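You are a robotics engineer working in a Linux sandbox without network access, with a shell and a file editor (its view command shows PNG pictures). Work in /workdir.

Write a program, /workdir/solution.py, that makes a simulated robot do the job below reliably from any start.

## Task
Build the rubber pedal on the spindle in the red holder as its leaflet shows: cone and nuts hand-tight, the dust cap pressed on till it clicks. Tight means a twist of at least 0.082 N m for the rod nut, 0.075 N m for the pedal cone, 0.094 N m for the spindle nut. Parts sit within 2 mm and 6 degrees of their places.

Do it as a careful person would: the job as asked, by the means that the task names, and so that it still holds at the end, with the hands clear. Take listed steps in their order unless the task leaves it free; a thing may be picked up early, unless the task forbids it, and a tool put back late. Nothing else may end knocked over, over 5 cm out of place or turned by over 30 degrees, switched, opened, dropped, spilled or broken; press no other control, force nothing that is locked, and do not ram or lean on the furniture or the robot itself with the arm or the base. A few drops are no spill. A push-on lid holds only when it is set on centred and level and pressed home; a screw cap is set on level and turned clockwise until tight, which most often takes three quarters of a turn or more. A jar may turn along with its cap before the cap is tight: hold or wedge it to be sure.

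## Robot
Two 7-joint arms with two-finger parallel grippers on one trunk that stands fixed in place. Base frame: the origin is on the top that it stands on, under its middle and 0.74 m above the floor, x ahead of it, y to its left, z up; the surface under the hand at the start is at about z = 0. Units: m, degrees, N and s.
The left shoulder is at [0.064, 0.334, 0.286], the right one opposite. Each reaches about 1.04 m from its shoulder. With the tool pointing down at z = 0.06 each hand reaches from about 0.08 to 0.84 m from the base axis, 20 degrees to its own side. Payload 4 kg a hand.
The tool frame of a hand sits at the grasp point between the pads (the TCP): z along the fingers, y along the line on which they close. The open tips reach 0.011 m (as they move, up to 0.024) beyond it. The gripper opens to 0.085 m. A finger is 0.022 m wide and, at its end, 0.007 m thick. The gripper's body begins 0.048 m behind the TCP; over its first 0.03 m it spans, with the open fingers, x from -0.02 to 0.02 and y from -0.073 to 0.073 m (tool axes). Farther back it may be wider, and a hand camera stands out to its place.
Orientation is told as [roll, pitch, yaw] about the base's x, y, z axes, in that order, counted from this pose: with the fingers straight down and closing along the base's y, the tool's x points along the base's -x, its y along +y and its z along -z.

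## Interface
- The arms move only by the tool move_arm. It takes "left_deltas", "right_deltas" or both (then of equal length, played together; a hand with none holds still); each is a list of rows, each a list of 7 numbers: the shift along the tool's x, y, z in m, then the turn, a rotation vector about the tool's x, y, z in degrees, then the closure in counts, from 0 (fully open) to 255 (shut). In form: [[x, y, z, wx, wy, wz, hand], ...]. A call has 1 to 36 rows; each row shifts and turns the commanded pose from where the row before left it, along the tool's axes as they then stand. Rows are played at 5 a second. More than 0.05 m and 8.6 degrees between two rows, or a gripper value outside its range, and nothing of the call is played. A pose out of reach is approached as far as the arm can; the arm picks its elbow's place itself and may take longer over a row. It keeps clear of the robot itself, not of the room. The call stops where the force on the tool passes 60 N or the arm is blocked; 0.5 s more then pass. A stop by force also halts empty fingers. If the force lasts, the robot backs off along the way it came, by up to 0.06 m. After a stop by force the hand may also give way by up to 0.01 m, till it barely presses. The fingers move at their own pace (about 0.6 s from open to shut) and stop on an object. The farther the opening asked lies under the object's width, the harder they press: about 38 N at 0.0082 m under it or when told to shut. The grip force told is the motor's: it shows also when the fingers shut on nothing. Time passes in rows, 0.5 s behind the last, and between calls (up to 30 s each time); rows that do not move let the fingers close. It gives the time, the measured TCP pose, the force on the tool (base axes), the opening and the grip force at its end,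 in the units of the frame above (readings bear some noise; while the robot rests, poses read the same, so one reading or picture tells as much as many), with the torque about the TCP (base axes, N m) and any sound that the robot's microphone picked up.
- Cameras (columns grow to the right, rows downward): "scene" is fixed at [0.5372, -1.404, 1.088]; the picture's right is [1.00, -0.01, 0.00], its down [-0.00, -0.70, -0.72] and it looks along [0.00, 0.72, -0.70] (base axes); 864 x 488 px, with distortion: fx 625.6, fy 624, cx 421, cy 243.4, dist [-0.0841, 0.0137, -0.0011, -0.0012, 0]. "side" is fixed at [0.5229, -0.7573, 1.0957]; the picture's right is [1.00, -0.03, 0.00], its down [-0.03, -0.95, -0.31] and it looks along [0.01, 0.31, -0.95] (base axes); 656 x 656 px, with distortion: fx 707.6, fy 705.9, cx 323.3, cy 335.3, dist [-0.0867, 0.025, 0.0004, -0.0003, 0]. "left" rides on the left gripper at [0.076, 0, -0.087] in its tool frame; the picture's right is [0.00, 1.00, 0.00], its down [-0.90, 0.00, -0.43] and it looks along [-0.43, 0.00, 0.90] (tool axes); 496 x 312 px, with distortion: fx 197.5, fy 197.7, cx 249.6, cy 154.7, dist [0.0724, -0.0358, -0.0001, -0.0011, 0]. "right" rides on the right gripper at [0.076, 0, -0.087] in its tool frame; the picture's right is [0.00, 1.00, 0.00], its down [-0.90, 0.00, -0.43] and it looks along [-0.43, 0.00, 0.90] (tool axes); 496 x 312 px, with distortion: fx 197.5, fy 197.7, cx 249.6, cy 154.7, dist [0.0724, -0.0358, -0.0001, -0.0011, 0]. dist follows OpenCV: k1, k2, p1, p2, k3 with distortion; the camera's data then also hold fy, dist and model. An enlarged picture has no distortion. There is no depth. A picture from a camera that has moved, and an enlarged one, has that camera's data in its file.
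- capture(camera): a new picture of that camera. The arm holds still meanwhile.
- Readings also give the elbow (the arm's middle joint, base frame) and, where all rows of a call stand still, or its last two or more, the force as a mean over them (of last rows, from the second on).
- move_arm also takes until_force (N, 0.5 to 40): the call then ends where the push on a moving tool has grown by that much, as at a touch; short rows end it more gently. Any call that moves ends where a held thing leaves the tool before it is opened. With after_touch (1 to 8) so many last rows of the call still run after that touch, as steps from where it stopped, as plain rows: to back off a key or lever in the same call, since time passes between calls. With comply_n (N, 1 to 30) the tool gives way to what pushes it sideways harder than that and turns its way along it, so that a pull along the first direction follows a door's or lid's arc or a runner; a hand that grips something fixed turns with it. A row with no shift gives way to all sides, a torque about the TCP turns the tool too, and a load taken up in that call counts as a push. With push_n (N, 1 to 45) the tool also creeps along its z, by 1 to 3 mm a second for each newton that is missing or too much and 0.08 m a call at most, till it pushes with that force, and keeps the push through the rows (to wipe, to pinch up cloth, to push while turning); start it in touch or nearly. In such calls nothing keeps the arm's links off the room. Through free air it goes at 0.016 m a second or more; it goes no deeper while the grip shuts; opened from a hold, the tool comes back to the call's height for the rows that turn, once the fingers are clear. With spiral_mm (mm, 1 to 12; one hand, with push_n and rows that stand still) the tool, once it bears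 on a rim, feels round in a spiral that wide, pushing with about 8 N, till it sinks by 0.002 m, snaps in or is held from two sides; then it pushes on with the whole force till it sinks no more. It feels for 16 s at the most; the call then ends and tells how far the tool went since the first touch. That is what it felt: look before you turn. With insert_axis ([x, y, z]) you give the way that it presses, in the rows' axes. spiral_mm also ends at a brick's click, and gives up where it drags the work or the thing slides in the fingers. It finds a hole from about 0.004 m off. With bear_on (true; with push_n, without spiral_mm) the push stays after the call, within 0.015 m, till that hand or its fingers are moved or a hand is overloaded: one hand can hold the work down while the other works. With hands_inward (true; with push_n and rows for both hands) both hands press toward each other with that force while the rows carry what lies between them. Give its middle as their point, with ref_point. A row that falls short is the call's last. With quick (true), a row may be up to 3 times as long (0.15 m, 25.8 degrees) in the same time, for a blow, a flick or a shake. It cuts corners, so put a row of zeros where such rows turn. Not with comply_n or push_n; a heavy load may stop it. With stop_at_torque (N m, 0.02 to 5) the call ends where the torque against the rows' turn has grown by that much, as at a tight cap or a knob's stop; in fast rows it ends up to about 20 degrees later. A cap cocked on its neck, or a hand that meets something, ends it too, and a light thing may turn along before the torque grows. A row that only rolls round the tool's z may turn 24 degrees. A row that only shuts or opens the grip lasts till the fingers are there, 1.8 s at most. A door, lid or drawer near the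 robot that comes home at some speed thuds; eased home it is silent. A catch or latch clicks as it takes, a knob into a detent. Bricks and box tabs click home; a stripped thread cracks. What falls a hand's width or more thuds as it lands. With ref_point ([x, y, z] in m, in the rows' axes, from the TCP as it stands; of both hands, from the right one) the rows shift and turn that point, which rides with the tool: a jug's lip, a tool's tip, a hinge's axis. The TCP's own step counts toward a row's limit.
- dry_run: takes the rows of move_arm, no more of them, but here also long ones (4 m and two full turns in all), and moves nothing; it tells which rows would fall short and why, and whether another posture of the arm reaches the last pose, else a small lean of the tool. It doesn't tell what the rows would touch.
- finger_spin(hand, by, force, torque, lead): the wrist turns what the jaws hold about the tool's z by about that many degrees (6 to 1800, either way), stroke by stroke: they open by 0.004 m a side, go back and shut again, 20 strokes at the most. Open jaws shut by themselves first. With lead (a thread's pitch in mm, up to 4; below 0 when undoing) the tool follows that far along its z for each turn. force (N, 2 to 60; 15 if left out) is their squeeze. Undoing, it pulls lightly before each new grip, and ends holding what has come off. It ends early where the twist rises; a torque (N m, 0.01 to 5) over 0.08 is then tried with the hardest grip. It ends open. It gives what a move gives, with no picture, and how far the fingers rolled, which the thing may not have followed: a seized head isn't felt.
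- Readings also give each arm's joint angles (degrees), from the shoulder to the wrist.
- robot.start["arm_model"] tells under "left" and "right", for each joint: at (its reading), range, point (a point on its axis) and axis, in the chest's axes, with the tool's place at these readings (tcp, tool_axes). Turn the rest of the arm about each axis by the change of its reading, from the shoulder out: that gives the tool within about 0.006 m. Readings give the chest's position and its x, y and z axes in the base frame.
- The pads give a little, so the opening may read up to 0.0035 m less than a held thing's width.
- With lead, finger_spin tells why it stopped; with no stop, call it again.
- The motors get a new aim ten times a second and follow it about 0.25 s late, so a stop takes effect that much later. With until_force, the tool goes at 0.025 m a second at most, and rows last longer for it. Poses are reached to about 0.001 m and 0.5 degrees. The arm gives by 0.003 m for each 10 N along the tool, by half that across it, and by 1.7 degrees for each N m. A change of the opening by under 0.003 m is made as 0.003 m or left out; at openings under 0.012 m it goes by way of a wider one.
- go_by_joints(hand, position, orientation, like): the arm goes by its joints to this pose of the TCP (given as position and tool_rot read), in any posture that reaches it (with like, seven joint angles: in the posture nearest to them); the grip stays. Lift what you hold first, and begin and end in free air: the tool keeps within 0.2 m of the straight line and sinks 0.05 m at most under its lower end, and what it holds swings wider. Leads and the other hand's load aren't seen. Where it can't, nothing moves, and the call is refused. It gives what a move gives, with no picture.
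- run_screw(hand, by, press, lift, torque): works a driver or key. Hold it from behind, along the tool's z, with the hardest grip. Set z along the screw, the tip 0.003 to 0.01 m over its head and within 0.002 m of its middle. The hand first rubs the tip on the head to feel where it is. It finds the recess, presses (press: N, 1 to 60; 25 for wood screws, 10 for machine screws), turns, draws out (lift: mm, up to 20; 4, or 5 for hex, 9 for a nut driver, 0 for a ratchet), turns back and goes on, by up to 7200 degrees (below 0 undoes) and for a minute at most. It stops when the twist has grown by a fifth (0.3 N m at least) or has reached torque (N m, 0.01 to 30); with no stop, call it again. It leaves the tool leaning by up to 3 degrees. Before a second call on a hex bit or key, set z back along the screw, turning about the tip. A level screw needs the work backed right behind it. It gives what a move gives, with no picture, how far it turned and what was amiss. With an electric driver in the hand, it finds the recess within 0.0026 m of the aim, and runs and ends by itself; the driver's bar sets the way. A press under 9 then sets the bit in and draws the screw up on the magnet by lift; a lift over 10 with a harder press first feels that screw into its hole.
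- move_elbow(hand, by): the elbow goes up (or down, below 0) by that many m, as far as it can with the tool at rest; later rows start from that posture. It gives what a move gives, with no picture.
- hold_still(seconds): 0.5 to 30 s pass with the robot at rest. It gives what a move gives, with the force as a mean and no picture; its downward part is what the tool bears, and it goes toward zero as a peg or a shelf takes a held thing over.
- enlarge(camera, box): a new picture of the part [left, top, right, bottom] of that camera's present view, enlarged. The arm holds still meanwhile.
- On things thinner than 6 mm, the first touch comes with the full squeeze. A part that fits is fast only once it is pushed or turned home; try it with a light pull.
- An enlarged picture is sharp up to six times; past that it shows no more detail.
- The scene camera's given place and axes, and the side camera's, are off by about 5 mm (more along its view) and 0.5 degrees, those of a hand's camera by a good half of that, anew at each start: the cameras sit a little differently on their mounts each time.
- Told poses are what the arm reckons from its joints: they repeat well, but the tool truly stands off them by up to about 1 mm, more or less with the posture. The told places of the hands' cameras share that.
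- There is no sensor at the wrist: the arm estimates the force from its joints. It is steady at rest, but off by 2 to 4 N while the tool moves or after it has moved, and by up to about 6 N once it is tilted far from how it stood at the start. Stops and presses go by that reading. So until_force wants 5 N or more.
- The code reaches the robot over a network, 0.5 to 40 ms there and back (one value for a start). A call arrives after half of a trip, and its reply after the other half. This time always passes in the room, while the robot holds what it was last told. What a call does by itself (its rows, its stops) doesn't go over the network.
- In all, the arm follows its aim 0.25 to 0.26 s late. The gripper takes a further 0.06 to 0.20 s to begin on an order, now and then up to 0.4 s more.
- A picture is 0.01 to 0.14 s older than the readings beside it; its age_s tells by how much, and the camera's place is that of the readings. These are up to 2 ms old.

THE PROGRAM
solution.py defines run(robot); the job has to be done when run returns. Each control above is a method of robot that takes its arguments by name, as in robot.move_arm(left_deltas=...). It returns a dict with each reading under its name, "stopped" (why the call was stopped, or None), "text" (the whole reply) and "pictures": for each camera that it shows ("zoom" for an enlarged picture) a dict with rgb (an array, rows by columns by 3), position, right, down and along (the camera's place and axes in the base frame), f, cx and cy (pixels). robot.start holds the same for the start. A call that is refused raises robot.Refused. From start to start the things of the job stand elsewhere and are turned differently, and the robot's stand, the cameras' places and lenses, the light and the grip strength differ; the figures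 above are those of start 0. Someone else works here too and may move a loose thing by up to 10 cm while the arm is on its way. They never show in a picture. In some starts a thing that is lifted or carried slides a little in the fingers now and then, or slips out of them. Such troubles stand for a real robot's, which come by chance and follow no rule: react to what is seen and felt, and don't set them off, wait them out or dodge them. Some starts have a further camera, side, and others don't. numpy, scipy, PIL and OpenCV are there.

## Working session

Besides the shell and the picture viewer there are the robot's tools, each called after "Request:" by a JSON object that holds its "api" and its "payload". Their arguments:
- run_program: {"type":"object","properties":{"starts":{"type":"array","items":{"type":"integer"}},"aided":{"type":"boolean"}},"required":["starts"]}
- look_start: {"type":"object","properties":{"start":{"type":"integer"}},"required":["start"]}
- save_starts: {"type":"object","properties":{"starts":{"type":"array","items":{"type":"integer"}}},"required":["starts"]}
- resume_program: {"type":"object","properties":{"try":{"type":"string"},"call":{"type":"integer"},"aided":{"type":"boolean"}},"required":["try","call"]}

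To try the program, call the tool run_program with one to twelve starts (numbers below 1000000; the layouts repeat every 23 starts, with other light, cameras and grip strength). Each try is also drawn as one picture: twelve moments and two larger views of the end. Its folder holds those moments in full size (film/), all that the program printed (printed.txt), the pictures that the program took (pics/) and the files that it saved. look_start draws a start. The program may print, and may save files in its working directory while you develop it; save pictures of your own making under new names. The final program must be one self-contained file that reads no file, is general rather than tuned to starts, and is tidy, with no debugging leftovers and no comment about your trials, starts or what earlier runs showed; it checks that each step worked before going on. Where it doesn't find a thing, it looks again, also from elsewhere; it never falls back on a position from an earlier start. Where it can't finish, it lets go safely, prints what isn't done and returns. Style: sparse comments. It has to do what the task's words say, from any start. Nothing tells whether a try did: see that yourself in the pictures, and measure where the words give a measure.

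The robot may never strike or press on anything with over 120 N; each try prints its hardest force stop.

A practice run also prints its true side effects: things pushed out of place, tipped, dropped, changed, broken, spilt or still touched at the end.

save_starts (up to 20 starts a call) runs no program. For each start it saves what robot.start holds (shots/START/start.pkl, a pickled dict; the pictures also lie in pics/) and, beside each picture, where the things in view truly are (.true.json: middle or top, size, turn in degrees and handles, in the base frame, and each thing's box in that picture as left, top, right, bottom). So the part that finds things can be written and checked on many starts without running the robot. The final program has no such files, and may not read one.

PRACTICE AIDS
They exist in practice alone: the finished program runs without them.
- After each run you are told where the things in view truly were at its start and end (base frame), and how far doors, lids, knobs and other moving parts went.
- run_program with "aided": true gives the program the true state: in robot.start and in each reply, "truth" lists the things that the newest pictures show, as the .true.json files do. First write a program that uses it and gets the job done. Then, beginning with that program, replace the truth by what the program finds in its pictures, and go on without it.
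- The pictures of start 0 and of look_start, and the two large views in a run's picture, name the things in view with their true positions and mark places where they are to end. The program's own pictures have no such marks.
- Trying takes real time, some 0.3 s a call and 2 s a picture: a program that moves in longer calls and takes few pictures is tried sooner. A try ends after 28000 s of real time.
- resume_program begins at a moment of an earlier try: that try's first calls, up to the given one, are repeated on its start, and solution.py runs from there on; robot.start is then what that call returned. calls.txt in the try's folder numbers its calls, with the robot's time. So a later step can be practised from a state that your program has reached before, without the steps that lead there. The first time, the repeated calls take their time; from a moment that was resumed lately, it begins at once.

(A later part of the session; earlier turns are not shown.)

```bash
cd /workdir; cat src/h_building.py src/i_run.py
```

```text
THREAD_STARTS = {ROD_NUT: 116., CONE: 117.5, SPINDLE_NUT: 135.8}
CONE_TWIST = 0.08
TRIES, PATIENCE = 25, 900


def resisted(stop):
    return 'twist' in stop or 'too hard' in stop


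class Builder(Handler):
    """Takes the leaflet's steps, and checks each one."""

    def __init__(self, robot):
        super().__init__(robot)
        self.done = 0

    def fitted(self, kind):
        return [part.pose for part in self.parts if part.kind is kind and part.fitted]

    def on_spindle(self, z):
        return Place(self.holder.moved(z * UP), SPINDLE_TOP, SPINDLE, self.holder)

    def on_rod(self, side, z):
        plate, out = self.fitted(INNER_PLATE)[0], self.holder.R @ about_z(side)
        rod = max((plate([x, 0, 0]) for x in (-ROD, ROD)), key=lambda foot: foot @ out[:, 0])
        return Place(Pose([*rod[:2], self.holder.p[2] + z], out), 38 + ROD_TOP, ROD_END, Pose(rod, out))

    def in_slot(self, side):
        block = max(self.fitted(BLOCK), key=lambda pose: pose.p @ toward(self.holder.yaw + side))
        return Place(block @ Pose([8.2, 0, 15]), 107, block_top_outline, block)

    def over_rods(self):
        plate = self.fitted(INNER_PLATE)[0]
        return Place(plate.moved(69 * UP), SPINDLE_TOP, rods_outline, plate)

    def steps(self):
        """Each step: the kind of part, what gives its place, what sets it on there, and what takes it home."""
        sides = (0, 180)
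        return [(SEAL, lambda: self.on_spindle(30), self.slide_on, self.tamp),
                (RACE, lambda: self.on_spindle(34), self.slide_on, self.tamp),
                (INNER_PLATE, lambda: self.on_spindle(38), self.slide_on, self.tamp),
                (BARREL, lambda: self.on_spindle(41), self.slide_on, self.tamp),
                *((BLOCK, lambda side=side: self.on_rod(side, 41), self.slide_on, self.tamp) for side in sides),
                *((REFLECTOR, lambda side=side: self.in_slot(side), self.slot_in, self.tamp) for side in sides),
                (OUTER_PLATE, self.over_rods, self.lay_on, self.tamp),
                *((ROD_NUT, lambda side=side: self.on_rod(side, 110), self.start_thread, self.screw_down) for side in sides),
                (CUP, lambda: self.on_spindle(107), self.slide_on, self.tamp),
                (RACE, lambda: self.on_spindle(112.7), self.slide_on, self.tamp),
                (CONE, lambda: self.on_spindle(114.7), self.start_thread, self.screw_down),
                (WASHER, lambda: self.on_spindle(128.2), self.slide_on, self.tamp),
                (SPINDLE_NUT, lambda: self.on_spindle(130.2), self.start_thread, self.screw_down),
                (CAP, lambda: self.on_spindle(112), self.cover, self.snap_on)]

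    def release_at(self, z, above):
        """Lowers the part down its guide and lets it go above the height z; if it catches on the way, it is worked in."""
        hand, part = self.hand, self.held
        if self.height() > z + above + 8:
            self.sink(z + above + 4, 3)
        if not self.sink(z + above - 2 * (above == 0)) and self.height() > z + above + 1.8:
            middle = hand.aim - 2 * UP
            hand.play([row for a in range(0, 721, 45) for row in hand.rows(middle + 1.3 * toward(a), hand.angles, 5)]
                      + hand.rows(middle, hand.angles, 5), until_force=12)
            self.sink(z + above - 2 * (above == 0))
        part.fitted = True
        self.let_go()
        part.pose = part.seat.moved((self.holder.p[2] + z - part.seat.p[2]) * UP)

    def slide_on(self, place):
        above, z = self.bring(place), (place.seat.p - self.holder.p)[2]
        self.enter(place.entry, min(6, place.entry - z - above))
        self.release_at(z, above)

    def slot_in(self, place):
        """The reflector comes down clear of the slot's back, is drawn in against it, and so passes behind the lips."""
        hand, (out, side, _) = self.hand, place.guide.R.T
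        for offset in (0, 0, 0.7, -0.7, 1.3, -1.3):
            above = self.bring(place)
            self.line_up(110.5, 0.6 * out + offset * side, slack=place.guide.R * [0.6, 0.25, 1.2], tries=10)
            log('settled', place.guide.R.T @ ((hand.pose @ self.grip).p - self.held.seat.p))
            if self.sink(105.3, force=6):
                hand.shift(-1.6 * out, 1)
                if self.sink(100, force=6) and self.check_grip(pushed=True) > 0.35:
                    log('foot', place.guide.inverse()((hand.pose @ self.grip).p), (hand.pose @ self.grip).lean)
                    if place.guide.inverse()((hand.pose @ self.grip).p)[0] < 11.5:
                        hand.shift(out - 3 * UP, 1)
                        return self.release_at(56, above)
            hand.shift((114 - self.height()) * UP, 3)
            self.check_grip(pushed=True)
        raise Trouble('the reflector does not go in')

    def lay_on(self, place):
        above = self.bring(place)
        self.enter(place.entry, 11)
        self.enter(38 + ROD_TOP, 6)
        self.release_at(107, above)

    def start_thread(self, place):
        start = THREAD_STARTS[self.held.kind]
        self.bring(place)
        self.enter(place.entry, min(6, place.entry - start + 1))
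        self.release_at(start, 0)

    def cover(self, place):
        self.bring(place)
        self.hand.heard = ''
        self.enter(place.entry, 16)
        self.enter(118, 5)
        self.release_at(113, 0)

    def press(self, part, gap, force):
        """Pushes on the part's face with the fingertips, this far apart, until it is at its seat or bears the force."""
        hand, face = self.hand, (part.kind.face[0, 2] + tip_reach(gap)) * UP
        self.set_gap(gap)
        space, ahead = Space(hand, self.obstacles([part]), gap), bearing(part.pose.p - hand.shoulder)
        tool = max((Pose(part.pose.p + face, attitude([ahead + side, 0, 0])) for side in sorted(steps(90, 15), key=abs)),
                   key=lambda tool: space.clearance(tool, 4))
        if space.clearance(tool.moved(10 * UP)) < 0.5:
            raise Trouble(f'the {part.kind.name} cannot be pressed home')
        self.travel(tool.moved(10 * UP))
        hand.shift(-(13 + (part.pose.p - part.seat.p)[2] + 0.3 * force) * UP, 1, until_force=force)
        log('press', hand.force, hand.pose.p - tool.p, hand.heard)
        self.rise()

    def tamp(self, part):
        if part.pose.p[2] > part.seat.p[2] + 1:
            self.press(part, 0 if part.kind is REFLECTOR else 11, 12)

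    def snap_on(self, part):
        for force in (22, 38, None):
            if 'snap' in self.hand.heard or 'click' in self.hand.heard:
                return
            if force:
                self.press(part, 0, force)
        raise Trouble('the dust cap did not click')

    def straddle(self, part):
        """Sets the upright hand round two flats of the part, with room to roll clockwise. Returns their width."""
        hand, kind, ahead = self.hand, part.kind, bearing(part.pose.p - self.hand.shoulder)
        heading, width, _ = min(kind.holds, key=lambda hold: 9 * hold[2] + abs(wrap(part.pose.yaw + hold[0] - ahead - 45)))
        tool = part.pose @ grip_for(kind, kind.pinch * UP, heading, width).inverse()
        self.set_gap(width + 8)
        self.travel(tool.moved(17 * UP))
        hand.settle(tool.moved(14 * UP))
        self.descend(tool)
        return width

    def spin(self, by, **options):
        """Lets the fingers spin what is between them clockwise. Returns why they stopped, if they did."""
        reply = self.hand.read(self.robot.finger_spin(hand=self.hand.side, by=by, lead=1., **options))
        log('spin', options, reply['fingers rolled'], reply['strokes'], reply['stopped'], self.hand.pose.p - self.hand.aim, self.hand.gap)
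        self.hand.sync()
        return reply['stopped'] or ''

    def run_down(self, part):
        """Spins the part down its thread, of 1 mm a turn; tells whether it has come snug."""
        hand, turns, width = self.hand, (part.pose.p - part.seat.p)[2], self.straddle(part)
        start, angles = hand.aim, hand.angles
        for rolled in range(2, int(turns) + 7, 2):
            stopped = self.spin(720, torque=0.05)
            astray = abs(hand.gap - width - 8) > 3 or hand.pose.p[2] > start[2] + 3
            if stopped or astray:
                break
            hand.play(hand.rows(start - min(rolled, turns) * UP, angles, 3) + hand.rest(1))
        self.rise()
        return resisted(stopped) and not astray

    def tighten(self, part):
        """Rolls the hardest grip on until it slips round the part; tells whether the part is tight.

        The wrist's torque reads too coarsely for that. But only a tight nut forces the fingers apart with its corners,
        and the round cone is tried with a spin at the twist asked for.
        """
        hand, width, gaps = self.hand, self.straddle(part), []
        hand.grip(0)
        log('hard grip', hand.gap)
        while len(gaps) < 11 and -1.5 < hand.gap - width < 3:
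            hand.play([row for _ in range(3) for row in hand.rows(hand.aim, hand.angles - [5, 0, 0], 1)])
            gaps.append(hand.gap)
        hand.grip(width + 8)
        tight = len(gaps) == 11
        if tight and part.kind is CONE:
            hand.play(hand.rows(hand.aim, hand.angles + [90, 0, 0], 1))
            tight = resisted(self.spin(60, force=40, torque=CONE_TWIST))
        elif tight:
            tight = max(gaps[-5:]) > min(gaps) + 0.9
        log('tighten', tight, np.array(gaps), hand.force, loud=not tight)
        self.rise()
        return tight

    def screw_down(self, part):
        snug = self.run_down(part)
        self.inspect(part)
        if not (snug and self.tighten(part)):
            raise Trouble(f'the {part.kind.name} does not come tight')

    def locate(self, part):
        """Measures a part on the pedal, from above and aslant. One that is not there is lost."""
        kind, seat = part.kind, part.seat
        outline = self.visible(rods_outline if kind is INNER_PLATE else kind.outline, seat, [part])
        turning, found = 3 * bool(kind.period), []
        self.set_gap(85)
        for aslant in ((0, -95, 0), (-60, -60, 0), (60, -60, 0)):
            views = []
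            for aside in (vec(0, 0, 0), vec(*aslant)):
                if not self.overlook(seat.p * [1, 1, 0] + 150 * UP, 130, self.holder.yaw + 45 + aslant[0], self.holder.R @ aside, self.parts):
                    raise Trouble('the pedal cannot be looked at')
                views.append(self.camera.look(np.vstack([seat(kind.hull), seat([0, 0, kind.height + 12])]), 6))
            pose, _ = spot(views[0], outline, seat, 3, [1, 1, 0, 0, 0, turning], kind.turns)
            pose, _ = search(views[1], outline, [pose], lattice([0], [0], np.arange(-3, 14, 0.4)), 1.5)
            pose, share = fit_pose(views, outline, pose, [1, 1, 2, 0, 0, turning])
            off = pose.p - seat.p
            log('inspect', kind.name, off, wrap(pose.yaw - seat.yaw), share, show=(views[0], outline, pose))
            log('inspect2', show=(views[1], outline, pose))
            log('likeness', max(self.likeness(view, kind, pose) for view in views))
            if share > 0.42 and np.linalg.norm(off[:2]) < 3.5 and max(self.likeness(view, kind, pose) for view in views) > 0.17:
                if off[2] < 3:
                    part.pose = Pose([*pose.p[:2], seat.p[2]], pose.R)
                    return
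                found.append(pose)
        if found:
            part.pose = found[-1]
        else:
            part.lose()

    def inspect(self, part):
        self.locate(part)
        if part.lost or part.pose.p[2] > part.seat.p[2] + 1:
            raise Trouble(f'the {part.kind.name} is not at its seat')

    def take_step(self, kind, place, set_on, take_home):
        part = min((part for part in self.parts if part.kind.upright is kind and not part.fitted),
                   key=lambda part: np.linalg.norm(part.pose.p - self.hand.shoulder))
        deadline = self.hand.time + PATIENCE
        for tries_left in reversed(range(TRIES)):
            try:
                self.untwist()
                if part.fitted:
                    self.locate(part)
                if not part.fitted:
                    self.fetch(part, place.seat)
                    set_on(place)
                take_home(part)
                return self.inspect(part)
            except (Trouble, self.robot.Refused) as trouble:
                log('TROUBLE', self.done, str(trouble)[:110], loud=True, scene=self)
                if not tries_left or self.hand.time > deadline:
                    raise
                self.recover()

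    def recover(self):
        """Notes where a part has left the fingers, and gets the hand clear."""
        hand, part = self.hand, self.held
        hand.wait()
        hand.sync()
        if part and not self.holding():
            part.pose, part.fitted, self.held = hand.pose @ self.grip, True, None
            if not part.seat or np.linalg.norm((part.pose.p - part.seat.p)[:2]) > 10:
                part.lose()
        if not self.held:
            hand.grip(hand.gap + 6)
        self.rise()

    def prepare(self):
        self.park_left_hand()
        self.find_holder()
        self.calibrate()
        self.take_stock()

    def build(self):
        for kind, place, set_on, take_home in self.steps()[self.done:]:
            log('=== STEP', self.done, kind.name, step=self)
            self.take_step(kind, place(), set_on, take_home)
            self.done += 1

    def withdraw(self):
        """Empties the hand and takes it clear of the work."""
        self.recover()
        if self.held:
            self.put_back()
        self.set_gap(85)
        inward = -toward(bearing(self.hand.pose.p - self.hand.shoulder))
        self.hand.move(self.space().raised(self.hand.pose.moved(40 * inward), 260.))


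def run(robot):
    builder = Builder(robot)
    try:
        builder.prepare()
        builder.build()
        print('The pedal is built.')
    except Exception as trouble:
        print(f'Stopped: {trouble}. Not done:', ', '.join(step[0].name for step in builder.steps()[builder.done:]))
    with contextlib.suppress(Trouble, robot.Refused):
        builder.withdraw()
```

```bash
cd /workdir; cat src/a_motion.py src/e_bench.py; cat exp/e18.py
```

```text
"""Builds the rubber pedal on the spindle in the red holder, in the order of its leaflet.

Lengths are in mm and angles in degrees. The right hand does the work and finds everything with its own camera.
A hand's attitude is (heading, tilt, roll): the heading points to the camera's side, the tilt leans the fingers that way.
"""
import contextlib
import itertools

import cv2
import numpy as np
from scipy.optimize import least_squares
from scipy.spatial.transform import Rotation

UP = np.array([0., 0., 1.])
FLIP = np.diag([1., -1., -1.])
UPPER_ARM, FOREARM, WRIST_TO_TCP = 420.8, 314.3, 309.5


class Trouble(Exception):
    """A step went wrong in a way that another try may mend."""


def vec(*values):
    return np.array(values, float)


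def lattice(*axes):
    return np.array(list(itertools.product(*axes)), float)


def steps(half, step):
    return np.arange(-int(half / step), int(half / step) + 1) * step


def wrap(angle, period=360.):
    return (angle + period / 2) % period - period / 2


def turn(rotvec):
    return Rotation.from_rotvec(rotvec, degrees=True).as_matrix()


def about_z(angle):
    return turn([0, 0, angle])


def toward(angle):
    return about_z(angle)[:, 0]


def bearing(v):
    return np.degrees(np.arctan2(v[1], v[0]))


def angle_of(R):
    return np.degrees(Rotation.from_matrix(R).magnitude())


def attitude(angles):
    return Rotation.from_euler('ZYX', np.asarray(angles, float) * [1, -1, 1], degrees=True).as_matrix() @ FLIP


def angles_of(R):
    return Rotation.from_matrix(R @ FLIP).as_euler('ZYX', degrees=True) * [1, -1, 1]


def tip_reach(gap):
    """How far the fingertips stand beyond the TCP at this opening."""
    return np.sqrt(57.5 ** 2 - (gap / 2 - 5.65) ** 2) - 33


def closure(gap):
    return int(round(np.interp(gap, [0, 11.2, 25.3, 52, 85.3], [252, 220, 180, 100, 0])))


class Pose:
    def __init__(self, p, R=np.eye(3)):
        self.p, self.R = np.array(p, float), R

    def __call__(self, points):
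        return np.asarray(points, float) @ self.R.T + self.p

    def __matmul__(self, other):
        return Pose(self(other.p), self.R @ other.R)

    def inverse(self):
        return Pose(-self.R.T @ self.p, self.R.T)

    def moved(self, shift):
        return Pose(self.p + shift, self.R)

    def turned(self, rotvec, centre):
        return Pose(centre + turn(rotvec) @ (self.p - centre), turn(rotvec) @ self.R)

    @property
    def yaw(self):
        return bearing(self.R[:, 0])

    @property
    def lean(self):
        return np.degrees(np.arccos(np.clip(self.R[2, 2], -1, 1)))


class Hand:
    def __init__(self, robot, side):
        self.robot, self.side, self.count, self.heard = robot, side, 0, ''
        self.shoulder = 1000 * (vec(*robot.start['chest position']) + robot.start['arm_model'][side]['point'][1])
        self.read(robot.start)
        self.sync()

    def read(self, reply):
        def get(name):
            return np.array(reply[f'{self.side}_{name}'], float)
        R = Rotation.from_euler('xyz', get('tool_rot'), degrees=True).as_matrix() @ np.diag([-1., 1., -1.])
        self.pose = Pose(1000 * get('position'), R)
        self.joints, self.force, self.elbow = get('joint angles'), get('ft_force'), 1000 * get('elbow')
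        self.gap, self.time = 1000 * float(get('finger_gap')), float(reply['time_s'])
        self.heard += str(reply.get('heard') or '')
        return reply

    def sync(self):
        """Takes the measured pose for the commanded one."""
        self.aim, self.angles = self.pose.p.copy(), angles_of(self.pose.R)
        q = self.joints
        near = bearing(self.aim - self.shoulder) + q[6] + q[4] * np.cos(np.radians(q[5]))
        self.angles[0] = near + wrap(self.angles[0] - near)

    def unwound(self, pose):
        angles = angles_of(pose.R)
        ahead = bearing(pose.p - self.shoulder)
        angles[0] = ahead + wrap(angles[0] - ahead)
        return angles

    def posture(self, pose):
        """Wrist distance, wrist bend, wrist roll and elbow place with the elbow up."""
        z = pose.R[:, 2]
        wrist = pose.p - WRIST_TO_TCP * z
        span = np.linalg.norm(wrist - self.shoulder)
        out = (wrist - self.shoulder) / span
        side = np.cross(UP, out)
        along = min((span ** 2 + UPPER_ARM ** 2 - FOREARM ** 2) / (2 * span), UPPER_ARM)
        elbow = self.shoulder + along * out + np.sqrt(UPPER_ARM ** 2 - along ** 2) * np.cross(out, side) / np.linalg.norm(side)
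        forearm = (wrist - elbow) / np.linalg.norm(wrist - elbow)
        hinge = np.cross(forearm, z)
        bend = np.degrees(np.arctan2(np.linalg.norm(hinge), forearm @ z))
        roll = np.degrees(np.arctan2(np.cross(hinge, pose.R[:, 1]) @ z, -hinge @ pose.R[:, 1]))
        return span, bend, roll, elbow

    def reaches(self, pose, spare=0.):
        span, bend, roll, _ = self.posture(pose)
        backward = pose.R[2, 0] < 0 and pose.R[:, 2] @ toward(bearing(pose.p - self.shoulder)) > 0.45
        return 265 + spare < span < 729 - spare and 12 + spare / 2 < bend < 112 and abs(roll) < 168 - spare / 2 and not backward

    def rows(self, p, angles, step):
        shift, swing = p - self.aim, angles - self.angles
        n = int(max(1, np.ceil(np.linalg.norm(shift) / step), np.ceil(np.linalg.norm(swing) / 7.5)))
        rows, R = [], attitude(self.angles)
        for i in range(1, n + 1):
            after = attitude(self.angles + swing * i / n)
            spin = Rotation.from_matrix(R.T @ after).as_rotvec(degrees=True)
            rows.append([*(R.T @ shift / n / 1000).tolist(), *spin.tolist(), self.count])
            R = after
        self.aim, self.angles = np.array(p, float), np.array(angles, float)
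        return rows

    def rest(self, n):
        return [[0, 0, 0, 0, 0, 0, self.count]] * n

    def play(self, rows, **options):
        """Plays the rows; returns why they were stopped, if they were."""
        for i in range(0, len(rows), 36):
            reply = self.read(self.robot.move_arm(**{f'{self.side}_deltas': rows[i:i + 36]}, **options))
            if reply['stopped']:
                self.sync()
                return reply['stopped']
        return None

    def off_aim(self):
        return np.linalg.norm(self.pose.p - self.aim) > 2.5 or angle_of(self.pose.R.T @ attitude(self.angles)) > 0.9

    def move(self, *poses, step=35.):
        """Goes through the poses in free air."""
        for _ in range(3):
            stopped = self.play([row for pose in poses for row in self.rows(pose.p, self.unwound(pose), step) + self.rest(1)])
            if stopped:
                raise Trouble(f'a move was stopped: {stopped}')
            if not self.off_aim():
                return
            self.sync()
            self.raise_elbow(5)
            poses = poses[-1:]
        raise Trouble('a pose is out of reach')

    def settle(self, goal, point=(0, 0, 0), slack=np.diag([0.45, 0.45, 1.2]), tries=5):
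        """Brings a point of the tool to its goal. The arm ignores tiny steps, so each one goes by way of a small hop."""
        for attempt in range(tries):
            miss, swing = goal(point) - self.pose(point), wrap(angles_of(goal.R) - angles_of(self.pose.R))
            if np.linalg.norm(np.linalg.solve(slack, miss)) < 1 and np.abs(swing).max() < 0.8:
                return
            gain = 1 / (1 + attempt / 3)
            p, angles = self.aim + gain * (goal.p - self.pose.p), self.angles + gain * swing
            if self.play(self.rows(p + 3 * UP, angles, 20) + self.rest(1) + self.rows(p, angles, 1.5) + self.rest(1)):
                raise Trouble('the hand met something')

    def shift(self, by, step=10., **options):
        return self.play(self.rows(self.aim + by, self.angles, step) + self.rest(not options), **options)

    def wait(self):
        self.read(self.robot.hold_still(seconds=0.5))

    def raise_elbow(self, sag=25.):
        if self.posture(self.pose)[3][2] - self.elbow[2] > sag:
            self.read(self.robot.move_elbow(hand=self.side, by=0.3))

    def unflip(self):
        """Takes the arm by its joints, from its present pose to the same one with the shoulder facing ahead."""
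        orientation = Rotation.from_matrix(self.pose.R @ np.diag([-1., 1., -1.])).as_euler('xyz', degrees=True)
        self.read(self.robot.go_by_joints(hand=self.side, position=(self.pose.p / 1000).tolist(),
                                          orientation=orientation.tolist(), like=[0, 0, 0, 90, 0, 90, 0]))
        self.sync()

    def grip(self, gap):
        self.count = closure(gap) if gap > 0 else 255
        self.play(self.rest(1))


def search(view, outline, starts, shifts, blur):
    """The best of the poses under any of the shifts, and how well it lies on the picture's edges."""
    found = []
    for start in starts:
        model = placed(outline(start.inverse()(view.camera.p)), start)
        scores = view.agreement(model + np.pad(shifts, ((0, 0), (0, 3)))[:, None], blur)
        found.append((start.moved(shifts[scores.argmax()]), float(scores.max())))
    return max(found, key=lambda f: f[1])


def spot(view, outline, start, half, spread, turns=(0,)):
    """Finds a thing that stands within half of where it is expected; returns its pose and the share of it on edges."""
    pixel = np.linalg.norm(view.camera.p - start.p) / view.f
    step = max(2 * pixel, half / 16)
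    starts = [Pose(start.p, start.R @ about_z(angle)) for angle in turns]
    pose, _ = search(view, outline, starts, lattice(steps(half, step), steps(half, step), [0]), 0.7 * step / pixel)
    return fit_pose([view], outline, pose, spread, reaches=(4, 3, 2.5, 2))


class Bench:
    """Knows what stands where, and takes the hand round it."""

    def __init__(self, robot):
        self.robot, self.hand = robot, Hand(robot, 'right')
        self.camera = Camera(self.hand)
        self.parts = [Part(kind) for kind, count in KIT.items() for _ in range(count)]
        self.scenery = {}
        self.holder = self.held = self.grip = None

    def obstacles(self, without=()):
        rows = [row for group in [*self.scenery.values(), *(part.support() for part in self.parts)] for row in group]
        return rows + [row for part in self.parts if part is not self.held and part not in without for row in part.solids()]

    def hidden(self, points, eye, without=()):
        """Which of the points lie behind something as seen from the eye."""
        sight = (eye - points) / np.linalg.norm(eye - points, axis=1, keepdims=True)
        rays = points[:, None] + sight[:, None] * np.arange(2, min(260, np.linalg.norm(eye - points[0])), 2.5)[:, None]
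        rows = np.array(self.obstacles(without))
        rows = rows[distances(rays.mean(0), rows).min(1) < np.linalg.norm(np.ptp(points, axis=0)) + 3]
        return (distances(rays.reshape(-1, 3), rows) < 0).any(0).reshape(len(points), -1).any(1)

    def visible(self, outline, pose, without):
        """The outline of a thing near pose, less what other things hide of it."""
        def trimmed(eye):
            model = outline(eye)
            shown = ~self.hidden(pose(model[:, :3]), pose(eye), without)
            return model[shown] if shown.sum() > 11 else model
        return trimmed

    def space(self):
        load = self.grip(self.held.kind.hull) if self.held else np.zeros((0, 3))
        return Space(self.hand, self.obstacles(), self.hand.gap, load)

    def travel(self, goal):
        way = self.space().way(self.hand.pose, goal)
        if not way:
            raise Trouble('there is no free way for the hand')
        self.hand.move(*way, step=22 if self.held else 40)
        self.hand.raise_elbow()

    def rise(self, level=160.):
        """Draws the hand straight up until it is clear of the pedal."""
        tool = self.space().raised(self.hand.pose, level)
        self.hand.shift((tool.p[2] - self.hand.pose.p[2]) * UP, 8)

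    def set_gap(self, gap):
        """Opens or shuts the empty hand, higher up if the fingers would meet something on their way."""
        hand, rows = self.hand, self.obstacles()
        if min(Space(hand, rows, between).clearance(hand.pose) for between in np.linspace(hand.gap, gap, 5)) < 8:
            self.rise(175.)
        hand.grip(gap)

    def untwist(self):
        """Working close in can flip the shoulder over, which leaves its joints near their limits."""
        if abs(self.hand.joints[0]) > 100:
            self.travel(Pose(self.hand.shoulder + [315, 0, 110], attitude([0, 0, 0])))
            self.hand.unflip()

    def overlook(self, point, distance, heading=None, aside=(0, 0, 0), without=()):
        """Brings the camera as nearly over the point as the reach and the room allow; tells whether it could."""
        space, ahead = self.space(), bearing(point - self.hand.shoulder)
        heading = ahead if heading is None else ahead + wrap(heading - ahead)
        options = sorted(itertools.product((0, 40, 80, 130, 200), (0, 45, -45), (0, 40, 80, 130), (0, 15, 30, 45), steps(150, 30)),
                         key=lambda o: o[0] + abs(o[1]) / 9 + o[2] + o[3] + abs(ahead + o[4] - heading) / 3)
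        for back, way, higher, tilt, side in options:
            eye = point + aside + (distance + higher) * UP - back * toward(ahead + way)
            tool = self.camera.tool_for(eye, [ahead + side, tilt, 0])
            if self.hand.reaches(tool, 6) and self.sees(tool, point) and min(space.clearance(tool), space.lowest(tool) - 50) > 19:
                if not self.hidden(point[None] + 5 * UP, eye, without)[0]:
                    self.travel(tool)
                    return True
        return False

    def sees(self, tool, points, border=0.12):
        u, v = (self.camera.pixel(tool, points) / self.camera.lens['rgb'].shape[1::-1]).T
        return np.all((np.abs(u - 0.5) < 0.47 - border) & (border < v) & (v < 0.64 - border))

    def park_left_hand(self):
        left = Hand(self.robot, 'left')
        out = toward(bearing(left.pose.p - left.shoulder))
        left.play(left.rows(left.shoulder * [1, 1, 0] + 200 * out + 500 * UP, left.angles, 40))

    def find_holder(self):
        """Looks over the bench for a red thing with the holder's four bolts."""
        for ahead, out in ((-10, 500), (20, 450), (-40, 450), (0, 620)):
            eye = self.hand.shoulder * [1, 1, 0] + out * toward(ahead) + 480 * UP
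            self.hand.move(self.camera.tool_for(eye, [ahead, 15 + (out > 600) * 25, 0]))
            self.hand.raise_elbow()
            below = Pose(eye * [1, 1, 0] + 90 * toward(ahead))
            image, mask, places = self.camera.look(self.hand.pose([0, 0, 300]), 1000).top_down(below, (400, 400), 2.)
            r, g, b = image.transpose(2, 0, 1)
            red = cv2.morphologyEx(np.uint8(mask & (r > 1.5 * g) & (g < 1.35 * b) & (r > 40)), cv2.MORPH_CLOSE, np.ones((5, 5)))
            count, labels = cv2.connectedComponents(red)
            middles = [places[labels == k].mean(0) for k in range(1, count) if 900 < (labels == k).sum() < 3500]
            found = [self.camera.look(m, 90).matches(BOLT_HEADS, Pose(m), (25, 25), 0.8, steps(90, 2))[0] for m in middles]
            pose, score = max(found, key=lambda f: f[1], default=(None, 0))
            if score > 0.6:
                outward = pose.R[:, 1] @ (pose.p - self.hand.shoulder) > 0
                self.holder = Pose(pose.p, pose.R @ about_z(0 if outward else 180))
                self.scenery['holder'] = solids(self.holder, *HOLDER_SHAPES)
                return
        raise Trouble('the red holder was not found')

    def calibrate(self):
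        """Finds how the camera sits on the hand, and where the holder is, from views all round the holder."""
        sightings, mounts, ahead = [], [], bearing(self.holder.p - self.hand.shoulder)
        for side, tilt, out, z in ((-110, 0, 30, 265), (-100, 30, 0, 300), (-50, 0, 60, 265), (-10, 30, -40, 300),
                                   (0, 0, 0, 290), (50, 0, 50, 265), (70, 25, 0, 320), (100, 0, 30, 290)):
            tool = self.camera.tool_for(self.holder.p + out * toward(ahead + side) + z * UP, [ahead + side, tilt, 0])
            if not self.hand.reaches(tool) or self.space().clearance(tool) < 12:
                continue
            self.travel(tool)
            view = self.camera.look(self.holder(BOLTS), 14)
            mounts.append(self.hand.pose.inverse() @ view.told)
            pose, _ = view.matches(BOLT_HEADS, self.holder, (14, 14), 0.5, steps(3, 1.5))[0]
            pose, share = fit_pose([view], lambda eye: BOLT_HEADS, pose, [2, 2, 4, 2, 2, 2], BOLTS.mean(0))
            if share < 0.6:
                continue
            sightings += [(view, bolt, view.project(pose(bolt))) for bolt in BOLTS]
            foot = Pose(pose.p, self.holder.R)
            view = self.camera.look(foot(SPINDLE_TOP * UP), 11)
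            pose, share = spot(view, SPINDLE, foot, 4, [1, 1, 1, 0, 0, 0])
            if share > 0.5:
                sightings.append((view, SPINDLE_TOP * UP, view.project(pose(SPINDLE_TOP * UP))))
        if len(sightings) < 16:
            raise Trouble('the holder was not seen well enough')

        def unknowns(x):
            return Pose(x[:3], turn(x[3:6])), Pose(self.holder.p + x[6:9], about_z(self.holder.yaw + x[9]))

        def misses(x):
            correction, holder = unknowns(x)
            out = []
            for view, point, pixel in sightings:
                view.camera = view.told @ correction
                out.append((view.project(holder(point)) - pixel) / view.f * np.linalg.norm(holder(point) - view.camera.p))
            return np.r_[np.ravel(out) / 0.25, x / [3, 3, 3, 0.4, 0.4, 0.4, 10, 10, 0.3, 3]]

        self.camera.told = Pose(np.mean([m.p for m in mounts], 0), Rotation.from_matrix([m.R for m in mounts]).mean().as_matrix())
        self.camera.correction, self.holder = unknowns(least_squares(misses, np.zeros(10), loss='soft_l1').x)
        self.scenery['holder'] = solids(self.holder, *HOLDER_SHAPES)
MODES={4102:'B',3872:'B',4217:'B',3977:'B',4450:'B',4080:'W',4205:'W',4311:'W',3103:'L',4589:'L',4468:'L',4235:'L'}
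SEATS={SEAL:(0,30),RACE:(0,34),BARREL:(0,41),BLOCK:(29,41),REFLECTOR:(37.2,56),ROD_NUT:(29,110),CUP:(0,107),CONE:(0,114.7),WASHER:(0,128),SPINDLE_NUT:(0,130),CAP:(0,112)}
LIMIT=1400
def run(robot):
    import traceback,random
    key=int(round(1e4*robot.start['right_position'][0])); mode=MODES.get(key,'B'); rng=random.Random(key)
    robot=Counted(robot); job=Builder(robot); hand=job.hand
    def seat_of(part): x,z=SEATS[part.kind.upright]; return job.holder@Pose([x,0,z])
    def fetch(part,budget=400):
        t=hand.time
        while hand.time<min(t+budget,LIMIT+150):
            try: job.untwist(); job.fetch(part,seat_of(part)); job.check_grip(); return True
            except (Trouble,robot.Refused) as e:
                log('TROUBLE',str(e)[:110]); world(job); job.recover()
                if 'not found again' in str(e): return False
    def washer():
        part=next(p for p in job.parts if p.kind is WASHER); seat=seat_of(part); LABEL[0]='washer'
        fetch(part); job.set_aside(WASHER,UPRIGHT,job.grip); part.pose.p[2]=job.holder.p[2]
        trials=[(t,p,o) for t in (30,45,58) for p,o in ((0,11),(0,4),(1.5,11),(-0.7,11))]+[(15,0,4),(15,-0.7,11),(0,-0.7,4)]
        for tilt,push,opening in rng.sample(trials,len(trials))*3:
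            if hand.time>LIMIT-100: break
            try:
                part.stray=False; above=job.sight(part)
                if not above: part.lose(); job.find_again(part); above=job.sight(part)
                part.pose.p[2]=job.holder.p[2]
                WASHER.tilts=(tilt,); plan=job.plan_grip(part,seat); del WASHER.tilts
                if not plan: log('W',tilt,'no plan'); continue
                grip,width,way,job.ready=plan; job.width=width
                job.set_gap(width+opening); job.travel(job.hover(part,grip,width)); job.confirm(part,above); part.pose.p[2]=job.holder.p[2]; tool=part.pose@grip.inverse()
                hand.settle(job.hover(part,grip,width),tries=3); job.descend(tool); hand.shift(-5*UP,0.5,until_force=6); z0=hand.pose.p[2]; f0=hand.force[2]
                if push>0: hand.shift(-push*UP,1)
                if push<0: hand.play(hand.rows(hand.aim+3*UP,hand.angles,3)+hand.rest(1)+hand.rows(hand.aim-(3+push)*UP,hand.angles,1.5)+hand.rest(1))
                z1,f1=hand.pose.p[2],hand.force[2]; hand.grip(width-10)
                g,z2,f2,sq=hand.gap,hand.pose.p[2],hand.force[2],robot.last['right_grasp_force']
                ok=job.holding() and not hand.shift(25*UP,3) and job.holding() and not hand.shift(vec(30,0,30),22) and not hand.shift(vec(-30,0,-30),22) and job.holding()
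                log('W',tilt,push,opening,'ok' if ok else 'FAIL',f'gap {g:.1f} {hand.gap:.1f} sq {sq} z {z0-tool.p[2]:.1f} {z1-tool.p[2]:.1f} {z2-tool.p[2]:.1f} f {f0:.1f} {f1:.1f} {f2:.1f}',angles_of(hand.pose.R).round(),'ready',job.ready)
                if ok: hand.shift(-28*UP,1.5,until_force=6)
                hand.grip(width+8); job.rise(60)
            except Trouble as e: log('TROUBLE',e); job.recover()
        part.stray=True; job.sight(part); world(job); log('SWEEP',job.sweep(part),job.holder.inverse()(part.pose.p)); world(job)
    def lay(part):
        up=part.kind; kind=next(k for k in FALLEN if k.upright is up); above=job.sight(part); up.tilts=(45,40,35)
        try: g,w,way,_=job.plan_grip(part,job.holder)
        finally: del up.tilts
        job.ready=False; job.pick(part,g,w,way,above)
        way=min((kind.ways[0]@Pose([0,0,0],about_z(a)) for a in range(360)),key=lambda w:(w@job.grip.inverse()).R[2,2])
        at,_,width,_=kind.pinches(way)[0]
        job.set_aside(kind,way,grip_for(kind,at,bearing(way.R[:,2]),width,-40,room=0)@way)
    def corner(part):
        fetch(part); space=job.space(); rows=np.array(job.scenery['leaflet'][:1]+job.scenery['holder'][:1]+[r for p in job.parts for r in p.support()])
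        for k in range(600):
            row=rows[0] if k<400 and part.kind is not REFLECTOR else rows[rng.randrange(1,len(rows))]
            p=job.holder(vec(rng.uniform(-250,150),rng.uniform(-170,200),0)); d=distances(p[None]+3*UP,row[None])[0,0]
            if not 0<d<part.kind.radius+3: continue
            tool=(Pose(p,about_z(rng.uniform(0,360)))@job.grip.inverse()); tool=Pose(tool.p,tool.R)
            mid=(tool@job.grip).p; tool=tool.turned(rng.uniform(0,50)*toward(bearing(p-hand.shoulder)-90),mid); tool=tool.moved((rng.uniform(12,40)-space.lowest(tool))*UP)
            if hand.reaches(tool,4) and Space(hand,job.obstacles(),job.width+10).clearance(tool)>5 and space.clearance(tool)>3 and space.way(hand.pose,tool): break
        else: raise Trouble('no corner')
        job.travel(tool); hand.grip(job.width+10); hand.wait(); job.recover()
    def lying():
        a=[(ROD_NUT,lay),(RACE,lay),(SPINDLE_NUT,lay),(SEAL,lay),(ROD_NUT,lay)]; b=[(CONE,corner),(REFLECTOR,corner),(CUP,corner),(RACE,corner),(REFLECTOR,corner)]
        rng.shuffle(a); rng.shuffle(b); used=[]
        for kind,how in [x for pair in zip(a,b) for x in pair]:
            if hand.time>LIMIT-150: break
            part=next(p for p in job.parts if p.kind is kind and p not in used); used.append(part); LABEL[0]=kind.name; log('=== PART',kind.name,how.__name__)
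            try:
                how(part); log('LAID'); world(job,f'{CALLS[0]}'); part.lose(); t=hand.time
                ok=fetch(part); log('RESULT',kind.name,how.__name__,'ok' if ok else 'FAIL',f'{hand.time-t:.0f}s')
                if job.held: job.put_back() if kind is REFLECTOR else job.set_aside(part.kind,UPRIGHT,job.grip)
            except Trouble as e:
                log('TROUBLE in harness',e); job.recover()
                if job.held: job.let_go()
            job.misses=0
            if part.lost: job.parts.remove(part); job.scenery[f'x{len(used)}']=part.support()
    try:
        try:
            LABEL[0]='pano'; job.prepare(); save(job,0); print('mode',mode)
            {'B':job.build,'W':washer,'L':lying}[mode](); print('ALL DONE',hand.time)
        except (Trouble,robot.Refused) as e: log('GAVE UP',job.done,e,loud=True)
        job.withdraw(); world(job)
    except Exception as e: log('CRASH',traceback.format_exc()); print('CRASH',repr(e)[:100])
    finally: dump(truth=robot.truth,holder=pk(job.holder))
```

```bash
cd /workdir; for s in 5 7; do echo "== $s"; grep -E "PART|RESULT|TROUBLE|LAID|WORLD|sweep|GAVE" runs/037_start$s/log.txt | cut -c1-190 | tail -22; done
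```

```text
== 5
[431] TROUBLE the brass washer has been moved
[487] TROUBLE the fingers met something on their way down
[515] TROUBLE a pose is out of reach
[530] TROUBLE the fingers met something on their way down
[542] TROUBLE a pose is out of reach
[557] TROUBLE the fingers met something on their way down
[569] TROUBLE a pose is out of reach
[582] TROUBLE a pose is out of reach
[636] TROUBLE a pose is out of reach
[649] TROUBLE a pose is out of reach
[662] TROUBLE a pose is out of reach
[675] TROUBLE a pose is out of reach
[776] TROUBLE a pose is out of reach
[860] TROUBLE a pose is out of reach
[945] TROUBLE a pose is out of reach
[1030] TROUBLE a pose is out of reach
[1113] TROUBLE a pose is out of reach
[1202] TROUBLE a pose is out of reach
[1292] TROUBLE a pose is out of reach
[1304] GAVE UP 0 a pose is out of reach
[1310]   WORLD brass washer [ 631. -365.    9.] holder [ 14.2 -53.1   9.5] yaw -122.00 tilt 90
== 7
[569] TROUBLE a move was stopped: stopped in row 21 (right hand): the arm was blocked; the commanded pose is now the measured one
[576] TROUBLE a move was stopped: stopped in row 22 (right hand): the arm was blocked (hand on something outside); the commanded pose is now the measured one
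[808] TROUBLE a move was stopped: stopped in row 21 (right hand): the arm was blocked; the commanded pose is now the measured one
[913] TROUBLE a move was stopped: stopped in row 22 (right hand): the arm was blocked; the commanded pose is now the measured one
[931] TROUBLE a move was stopped: stopped in row 22 (right hand): the arm was blocked; the commanded pose is now the measured one
[938] TROUBLE a move was stopped: stopped in row 21 (right hand): the arm was blocked (hand on something outside); the commanded pose is now the measured one
[1025]   WORLD brass washer [636. -26.   1.] holder [-221.5  192.     1.1] yaw -83.00 tilt 0
[1025]   WORLD pedal cone [ 719. -194.    7.] holder [-44.1 131.5   7.1] yaw -102.00 tilt 0
[1025] sweep [-10.7  -47.31   0.  ] [-30.  45.   0.]
```

```bash
cd /workdir; ls runs/037_start5 | head -30; grep -n -E "^\[(49[0-9]|50[0-9]|51[0-9]|53[0-9]|54[0-9]|58[0-9]|77[0-9])\]" runs/037_start5/log.txt | cut -c1-200 | head -30; sed -n '505,520p' runs/037_start5/calls.txt | cut -c1-400; cat exp/dev.py | head -120
```

```text
calls.txt
extra.pkl
film
film.png
log.txt
pics
printed.txt
solution.py
state_0.pkl
views.pkl
170:[493] sight brass washer [ 587.12 -415.66   -0.6 ] -0.01 0.96 0.91 #96
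171:[493] grip brass washer Kind 1.66 [19.99 -0.    0.  ] 17.40 ready True slant 0.00
172:[496] hover [ 0.19  0.23 -0.1 ] 0.89 #97
173:[496] both [ 587.12 -415.58   -1.04] -0.01 0.88
174:[500] at [ 0.17  0.08 -0.23]
175:[501] STOPPED move_arm stopped in row 9 (right hand): the force on the tool changed by as much as was asked; the commanded pose now lies on the row's line, as far along as the tool got
176:[503] W 0 -0.70 4 FAIL gap 7.0 7.0 sq 0.4 z -0.3 0.4 1.2 f 0.7 -0.2 2.5 [20. -0.  0.] ready True
177:[508] sight brass washer [ 586.98 -416.1    -0.59] -0.01 0.93 0.91 #98
178:[508] grip brass washer Kind 86.91 [-80.01  58.     0.  ] 17.40 ready True slant 58.00
179:[515] TROUBLE a pose is out of reach
185:[530] STOPPED move_arm stopped in row 3 (right hand): the force on the tool changed by as much as was asked; the commanded pose now lies on the row's line, as far along as the tool got
186:[530] at [ 4.64  0.18 -4.55]
187:[530] TROUBLE the fingers met something on their way down
188:[535] sight brass washer [ 586.92 -415.92   -0.61] -0.01 0.99 0.93 #101
189:[535] grip brass washer Kind 31.54 [-150.01   30.      0.  ] 17.40 ready True slant 30.00
190:[542] TROUBLE a pose is out of reach
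191:[548] sight brass washer [ 586.86 -416.18   -0.6 ] -0.01 0.96 0.88 #102
192:[548] grip brass washer Kind 70.01 [29.99 45.   -0.  ] 17.40 ready True slant 45.00
204:[582] TROUBLE a pose is out of reach
205:[588] sight brass washer [ 586.66 -416.37   -0.6 ] -0.01 1.00 0.90 #106
206:[588] grip brass washer Kind 15.19 [24.99 15.    0.  ] 17.40 ready True slant 15.00
234:[776] TROUBLE a pose is out of reach
505 700.5 s move_arm
506 703.3 s move_arm
507 705.1 s move_elbow
508 705.1 s enlarge
509 706.6 s move_arm
510 710.4 s move_arm
511 711.2 s move_elbow
512 712.1 s move_arm
513 713.1 s move_elbow
514 713.8 s move_arm
515 714.7 s move_elbow
516 715.7 s hold_still
517 716.6 s move_arm
518 718.9 s move_arm
519 722.7 s move_arm
520 726.0 s move_elbow


import pickle, time, sys, os
np.set_printoptions(suppress=True,precision=2,linewidth=200)
PANOS=True; VIEWS=[]; SHOWN=[]; LABEL=['']; CALLS=[0]; ROBOT=[None]
def _recorded(f):
    def g(self,*a,**k):
        v=f(self,*a,**k); v.label=LABEL[0]; v.gap=self.hand.gap; v.q=self.hand.joints
        VIEWS.append(dict(jpg=cv2.imencode('.jpg',v.rgb,[1,97,cv2.IMWRITE_JPEG_SAMPLING_FACTOR,cv2.IMWRITE_JPEG_SAMPLING_FACTOR_444])[1],f=v.f,cx=v.centre[0],cy=v.centre[1],position=v.told.p/1000,right=v.told.R[:,0],down=v.told.R[:,1],along=v.told.R[:,2],label=v.label,gap=v.gap,q=v.q,p=self.hand.pose.p,R=self.hand.pose.R,cp=self.correction.p,cR=self.correction.R))
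        v.n=len(VIEWS)-1; VIEWS[-1]['truth']=getattr(self.hand.robot,'seen',None) if 'seen' in self.hand.robot.__dict__ else None; VIEWS[-1]['call']=CALLS[0]
        return v
    return g
Camera.look=_recorded(Camera.look); Camera.panorama=_recorded(Camera.panorama)
LOG=open('log.txt','w')
def log(*a,show=None,loud=False,scene=None,step=None):
    if step: world(step); save(step,step.done); LABEL[0]=f'{a[1]} {a[2]}'
    t=' '.join(f'{x:.2f}' if isinstance(x,(float,np.floating)) else str(x) for x in a)
    if show:
        v,o,p=show; VIEWS[v.n]['label']+=' '+str(a[0]); VIEWS[v.n]['pose']=(p.p,p.R); t+=f' #{v.n}'
        VIEWS[v.n]['model']=v.project(placed(o(p.inverse()(v.camera.p)),p)[:,:3])
    LOG.write(f'[{CALLS[0]}] {t}\n'); LOG.flush()
    if loud and 'induced' not in t: print(t)
    if scene: world(scene,f'{scene.done}_{CALLS[0]}')
def dump(**k):
    pickle.dump(VIEWS,open('views.pkl','wb')); pickle.dump(k,open('extra.pkl','wb'))
class Counted:
    def __init__(s,r): s.r=r; s.start=r.start; s.Refused=r.Refused; s.truth={}; s.last=None; ROBOT[0]=s
    def __getattr__(s,n):
        f=getattr(s.r,n)
        def g(**k):
            CALLS[0]+=1; o=f(**k); s.last=o if 'time_s' in o else s.last
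            if o.get('heard'): log('HEARD',o['heard'])
            if o.get('stopped') and n!='finger_spin' and 'push on the tool' not in o['stopped']: log('STOPPED',n,o['stopped'])
            if 'truth' in o and n=='enlarge':
                for t in o['truth']: s.truth.setdefault(t['name'],[]).append((CALLS[0],t['centre'],t['yaw'],t['tilt']))
                if VIEWS is not None: s.seen=o['truth']
            return o
        return g
KINDS={k.name:k for k in list(globals().values()) if isinstance(k,Kind)}; KINDS.update({f'fallen{i}':k for i,k in enumerate(UPSET)})
def pk(p): return None if p is None else (p.p,p.R)
def save(job,name):
    pickle.dump(dict(calls=CALLS[0],corr=pk(job.camera.correction),holder=pk(job.holder),scenery=job.scenery,told=pk(job.camera.told),parts=[(f'fallen{UPSET.index(p.kind)}' if p.kind in UPSET else p.kind.name,pk(p.pose),p.fitted,dict(way=pk(p.way),home=pk(p.home),stray=p.stray,lost=p.lost)) for p in job.parts],green=job.green,
      held=job.parts.index(job.held) if job.held else None,grip=pk(job.grip),width=getattr(job,'width',0),aim=job.hand.aim,angles=job.hand.angles,count=job.hand.count,
      start={k:v for k,v in job.robot.start.items()}),open(f'state_{name}.pkl','wb'))
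    log('SAVED',name,'call',CALLS[0])
def restore(cls,robot,path):
    s=pickle.load(open('/workdir/runs/'+path,'rb')); now=robot.start; robot.start=s['start']; job=cls(robot); CALLS[0]=s['calls']
    job.hand.read(now if 'right_position' in now else robot.hold_still(seconds=0.5)); job.hand.aim,job.hand.angles,job.hand.count=s['aim'],s['angles'],s['count']
    job.camera.correction=Pose(*s['corr']); job.holder=Pose(*s['holder']); job.scenery=s['scenery']; job.width=s['width']
    job.green=s['green']
    job.parts=[]
    if 'told' in s: job.camera.told=Pose(*s['told'])
    for n,p,f,sup in s['parts']:
        q=Part(KINDS[n]); q.lay(q.kind,Pose(*p)); q.fitted=f; q.seat=q.pose if f else None; job.parts.append(q)
        if isinstance(sup,dict): q.way,q.home=(sup[k] and Pose(*sup[k]) for k in ('way','home')); q.stray,q.lost=sup['stray'],sup['lost']
    if not isinstance(sup,dict):
        s0=pickle.load(open('/workdir/runs/'+path.split('/')[0]+'/state_0.pkl','rb'))
        for q,(n,p,f,sup) in zip(job.parts,s0['parts']): q.home=Pose(*p) if KINDS[n] in SUPPORTS else None
    vp='/workdir/runs/'+path.split('/')[0]+'/views.pkl'
    if PANOS and os.path.exists(vp):
        for d in pickle.load(open(vp,'rb')):
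            if d['label']=='pano' and d['f']==620: job.first_views.append(View({**d,'rgb':cv2.imdecode(d['jpg'],1)},job.camera.correction))
    job.done=sum(q.fitted for q in job.parts)
    if s['held'] is not None: job.held=job.parts[s['held']]; job.grip=Pose(*s['grip'])
    return job
TRUE={'dust seal':SEAL,'pedal ball race':RACE,'inner plate':INNER_PLATE,'pedal barrel':BARREL,'tread block':BLOCK,'pedal reflector':REFLECTOR,'outer plate':OUTER_PLATE,'race cup':CUP,'brass washer':WASHER,'rod nut':ROD_NUT,'pedal cone':CONE,'spindle nut':SPINDLE_NUT}
def from_truth(job):
    for t in job.robot.start['truth']:
        k=TRUE.get(t['name'])
        if k: job.parts.append(Part(k,Pose([1000*t['centre'][0],1000*t['centre'][1],k.rest],about_z(t['yaw']))))
def snap(job,name,cam='scene',half=110,z=80):
    c=job.robot.start['pictures'][cam]; d=np.c_[c['right'],c['down'],c['along']].T@(job.holder.p+[0,0,z]-1000*np.array(c['position']))
    u=d[:2]/d[2]*c['f']+[c['cx'],c['cy']]; h=half/d[2]*c['f']
    o=job.robot.enlarge(camera=cam,box=[float(x) for x in (u[0]-h,u[1]-h,u[0]+h,u[1]+h)])
    cv2.imwrite(f'snap_{name}.png',o['pictures']['zoom']['rgb'][...,::-1])
    for t in o.get('truth',[]):
        q=job.holder.inverse()(1000*np.array(t['centre']))
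        if np.linalg.norm(q[:2])<50 and (q[2]>100 or "all" in name): log('  true',t['name'],q.round(1),t['foot_top_z'],'yaw',wrap(t['yaw']-job.holder.yaw),'tilt',t['tilt'])
def brief(o): return ' | '.join(l for l in o['text'].splitlines() if not l.startswith(('left_','chest','right_joint','right_elbow','right_pos','right_tool','right_ft','truth')))
TRUE['pedal dust cap']=CAP
def true_offset(job,pose):
    k=job.held.kind; mid=pose([0,0,k.height/2 if k is not INNER_PLATE else 39.3])
    c=[t for t in job.robot.__dict__.get('seen',[]) if TRUE.get(t['name']) is k]
    if not c: return None
    t=min(c,key=lambda t:np.linalg.norm(1000*np.array(t['centre'])-mid))
    return f"{job.hand.pose.R.T@(1000*np.array(t['centre'])-mid)} tilt {t['tilt']} dyaw {wrap(t['yaw']-pose.yaw,k.period or 1):.1f}"
WORLD={}
def world(job,name=None):
    if 'truth' not in job.robot.start: return
    c=job.robot.start['pictures']['scene']; d=np.c_[c['right'],c['down'],c['along']].T@(vec(640,-380,0)-1000*np.array(c['position']))
    u=d[:2]/d[2]*c['f']+[c['cx'],c['cy']]; h=430/d[2]*c['f']
    o=job.robot.r.enlarge(camera='scene',box=[float(x) for x in np.clip((u[0]-h,u[1]-h*.7,u[0]+h,u[1]+h*.6),0,list(c['rgb'].shape[1::-1])*2)]); CALLS[0]+=1
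    if name: cv2.imwrite(f'snap_{name}.png',o['pictures']['zoom']['rgb'][...,::-1])
    if not WORLD:
        for t in job.robot.start['truth']: WORLD.setdefault(t['name'],[]).append(1000*np.array(t['centre']))
    for t in o.get('truth',[]):
        p=1000*np.array(t['centre']); old=WORLD.setdefault(t['name'],[])
        if min([np.linalg.norm(p-q) for q in old],default=9)>2:
            old.append(p); log('  WORLD',t['name'],p.round(1),'holder',job.holder.inverse()(p).round(1),'yaw',t['yaw'],'tilt',t['tilt'])
```

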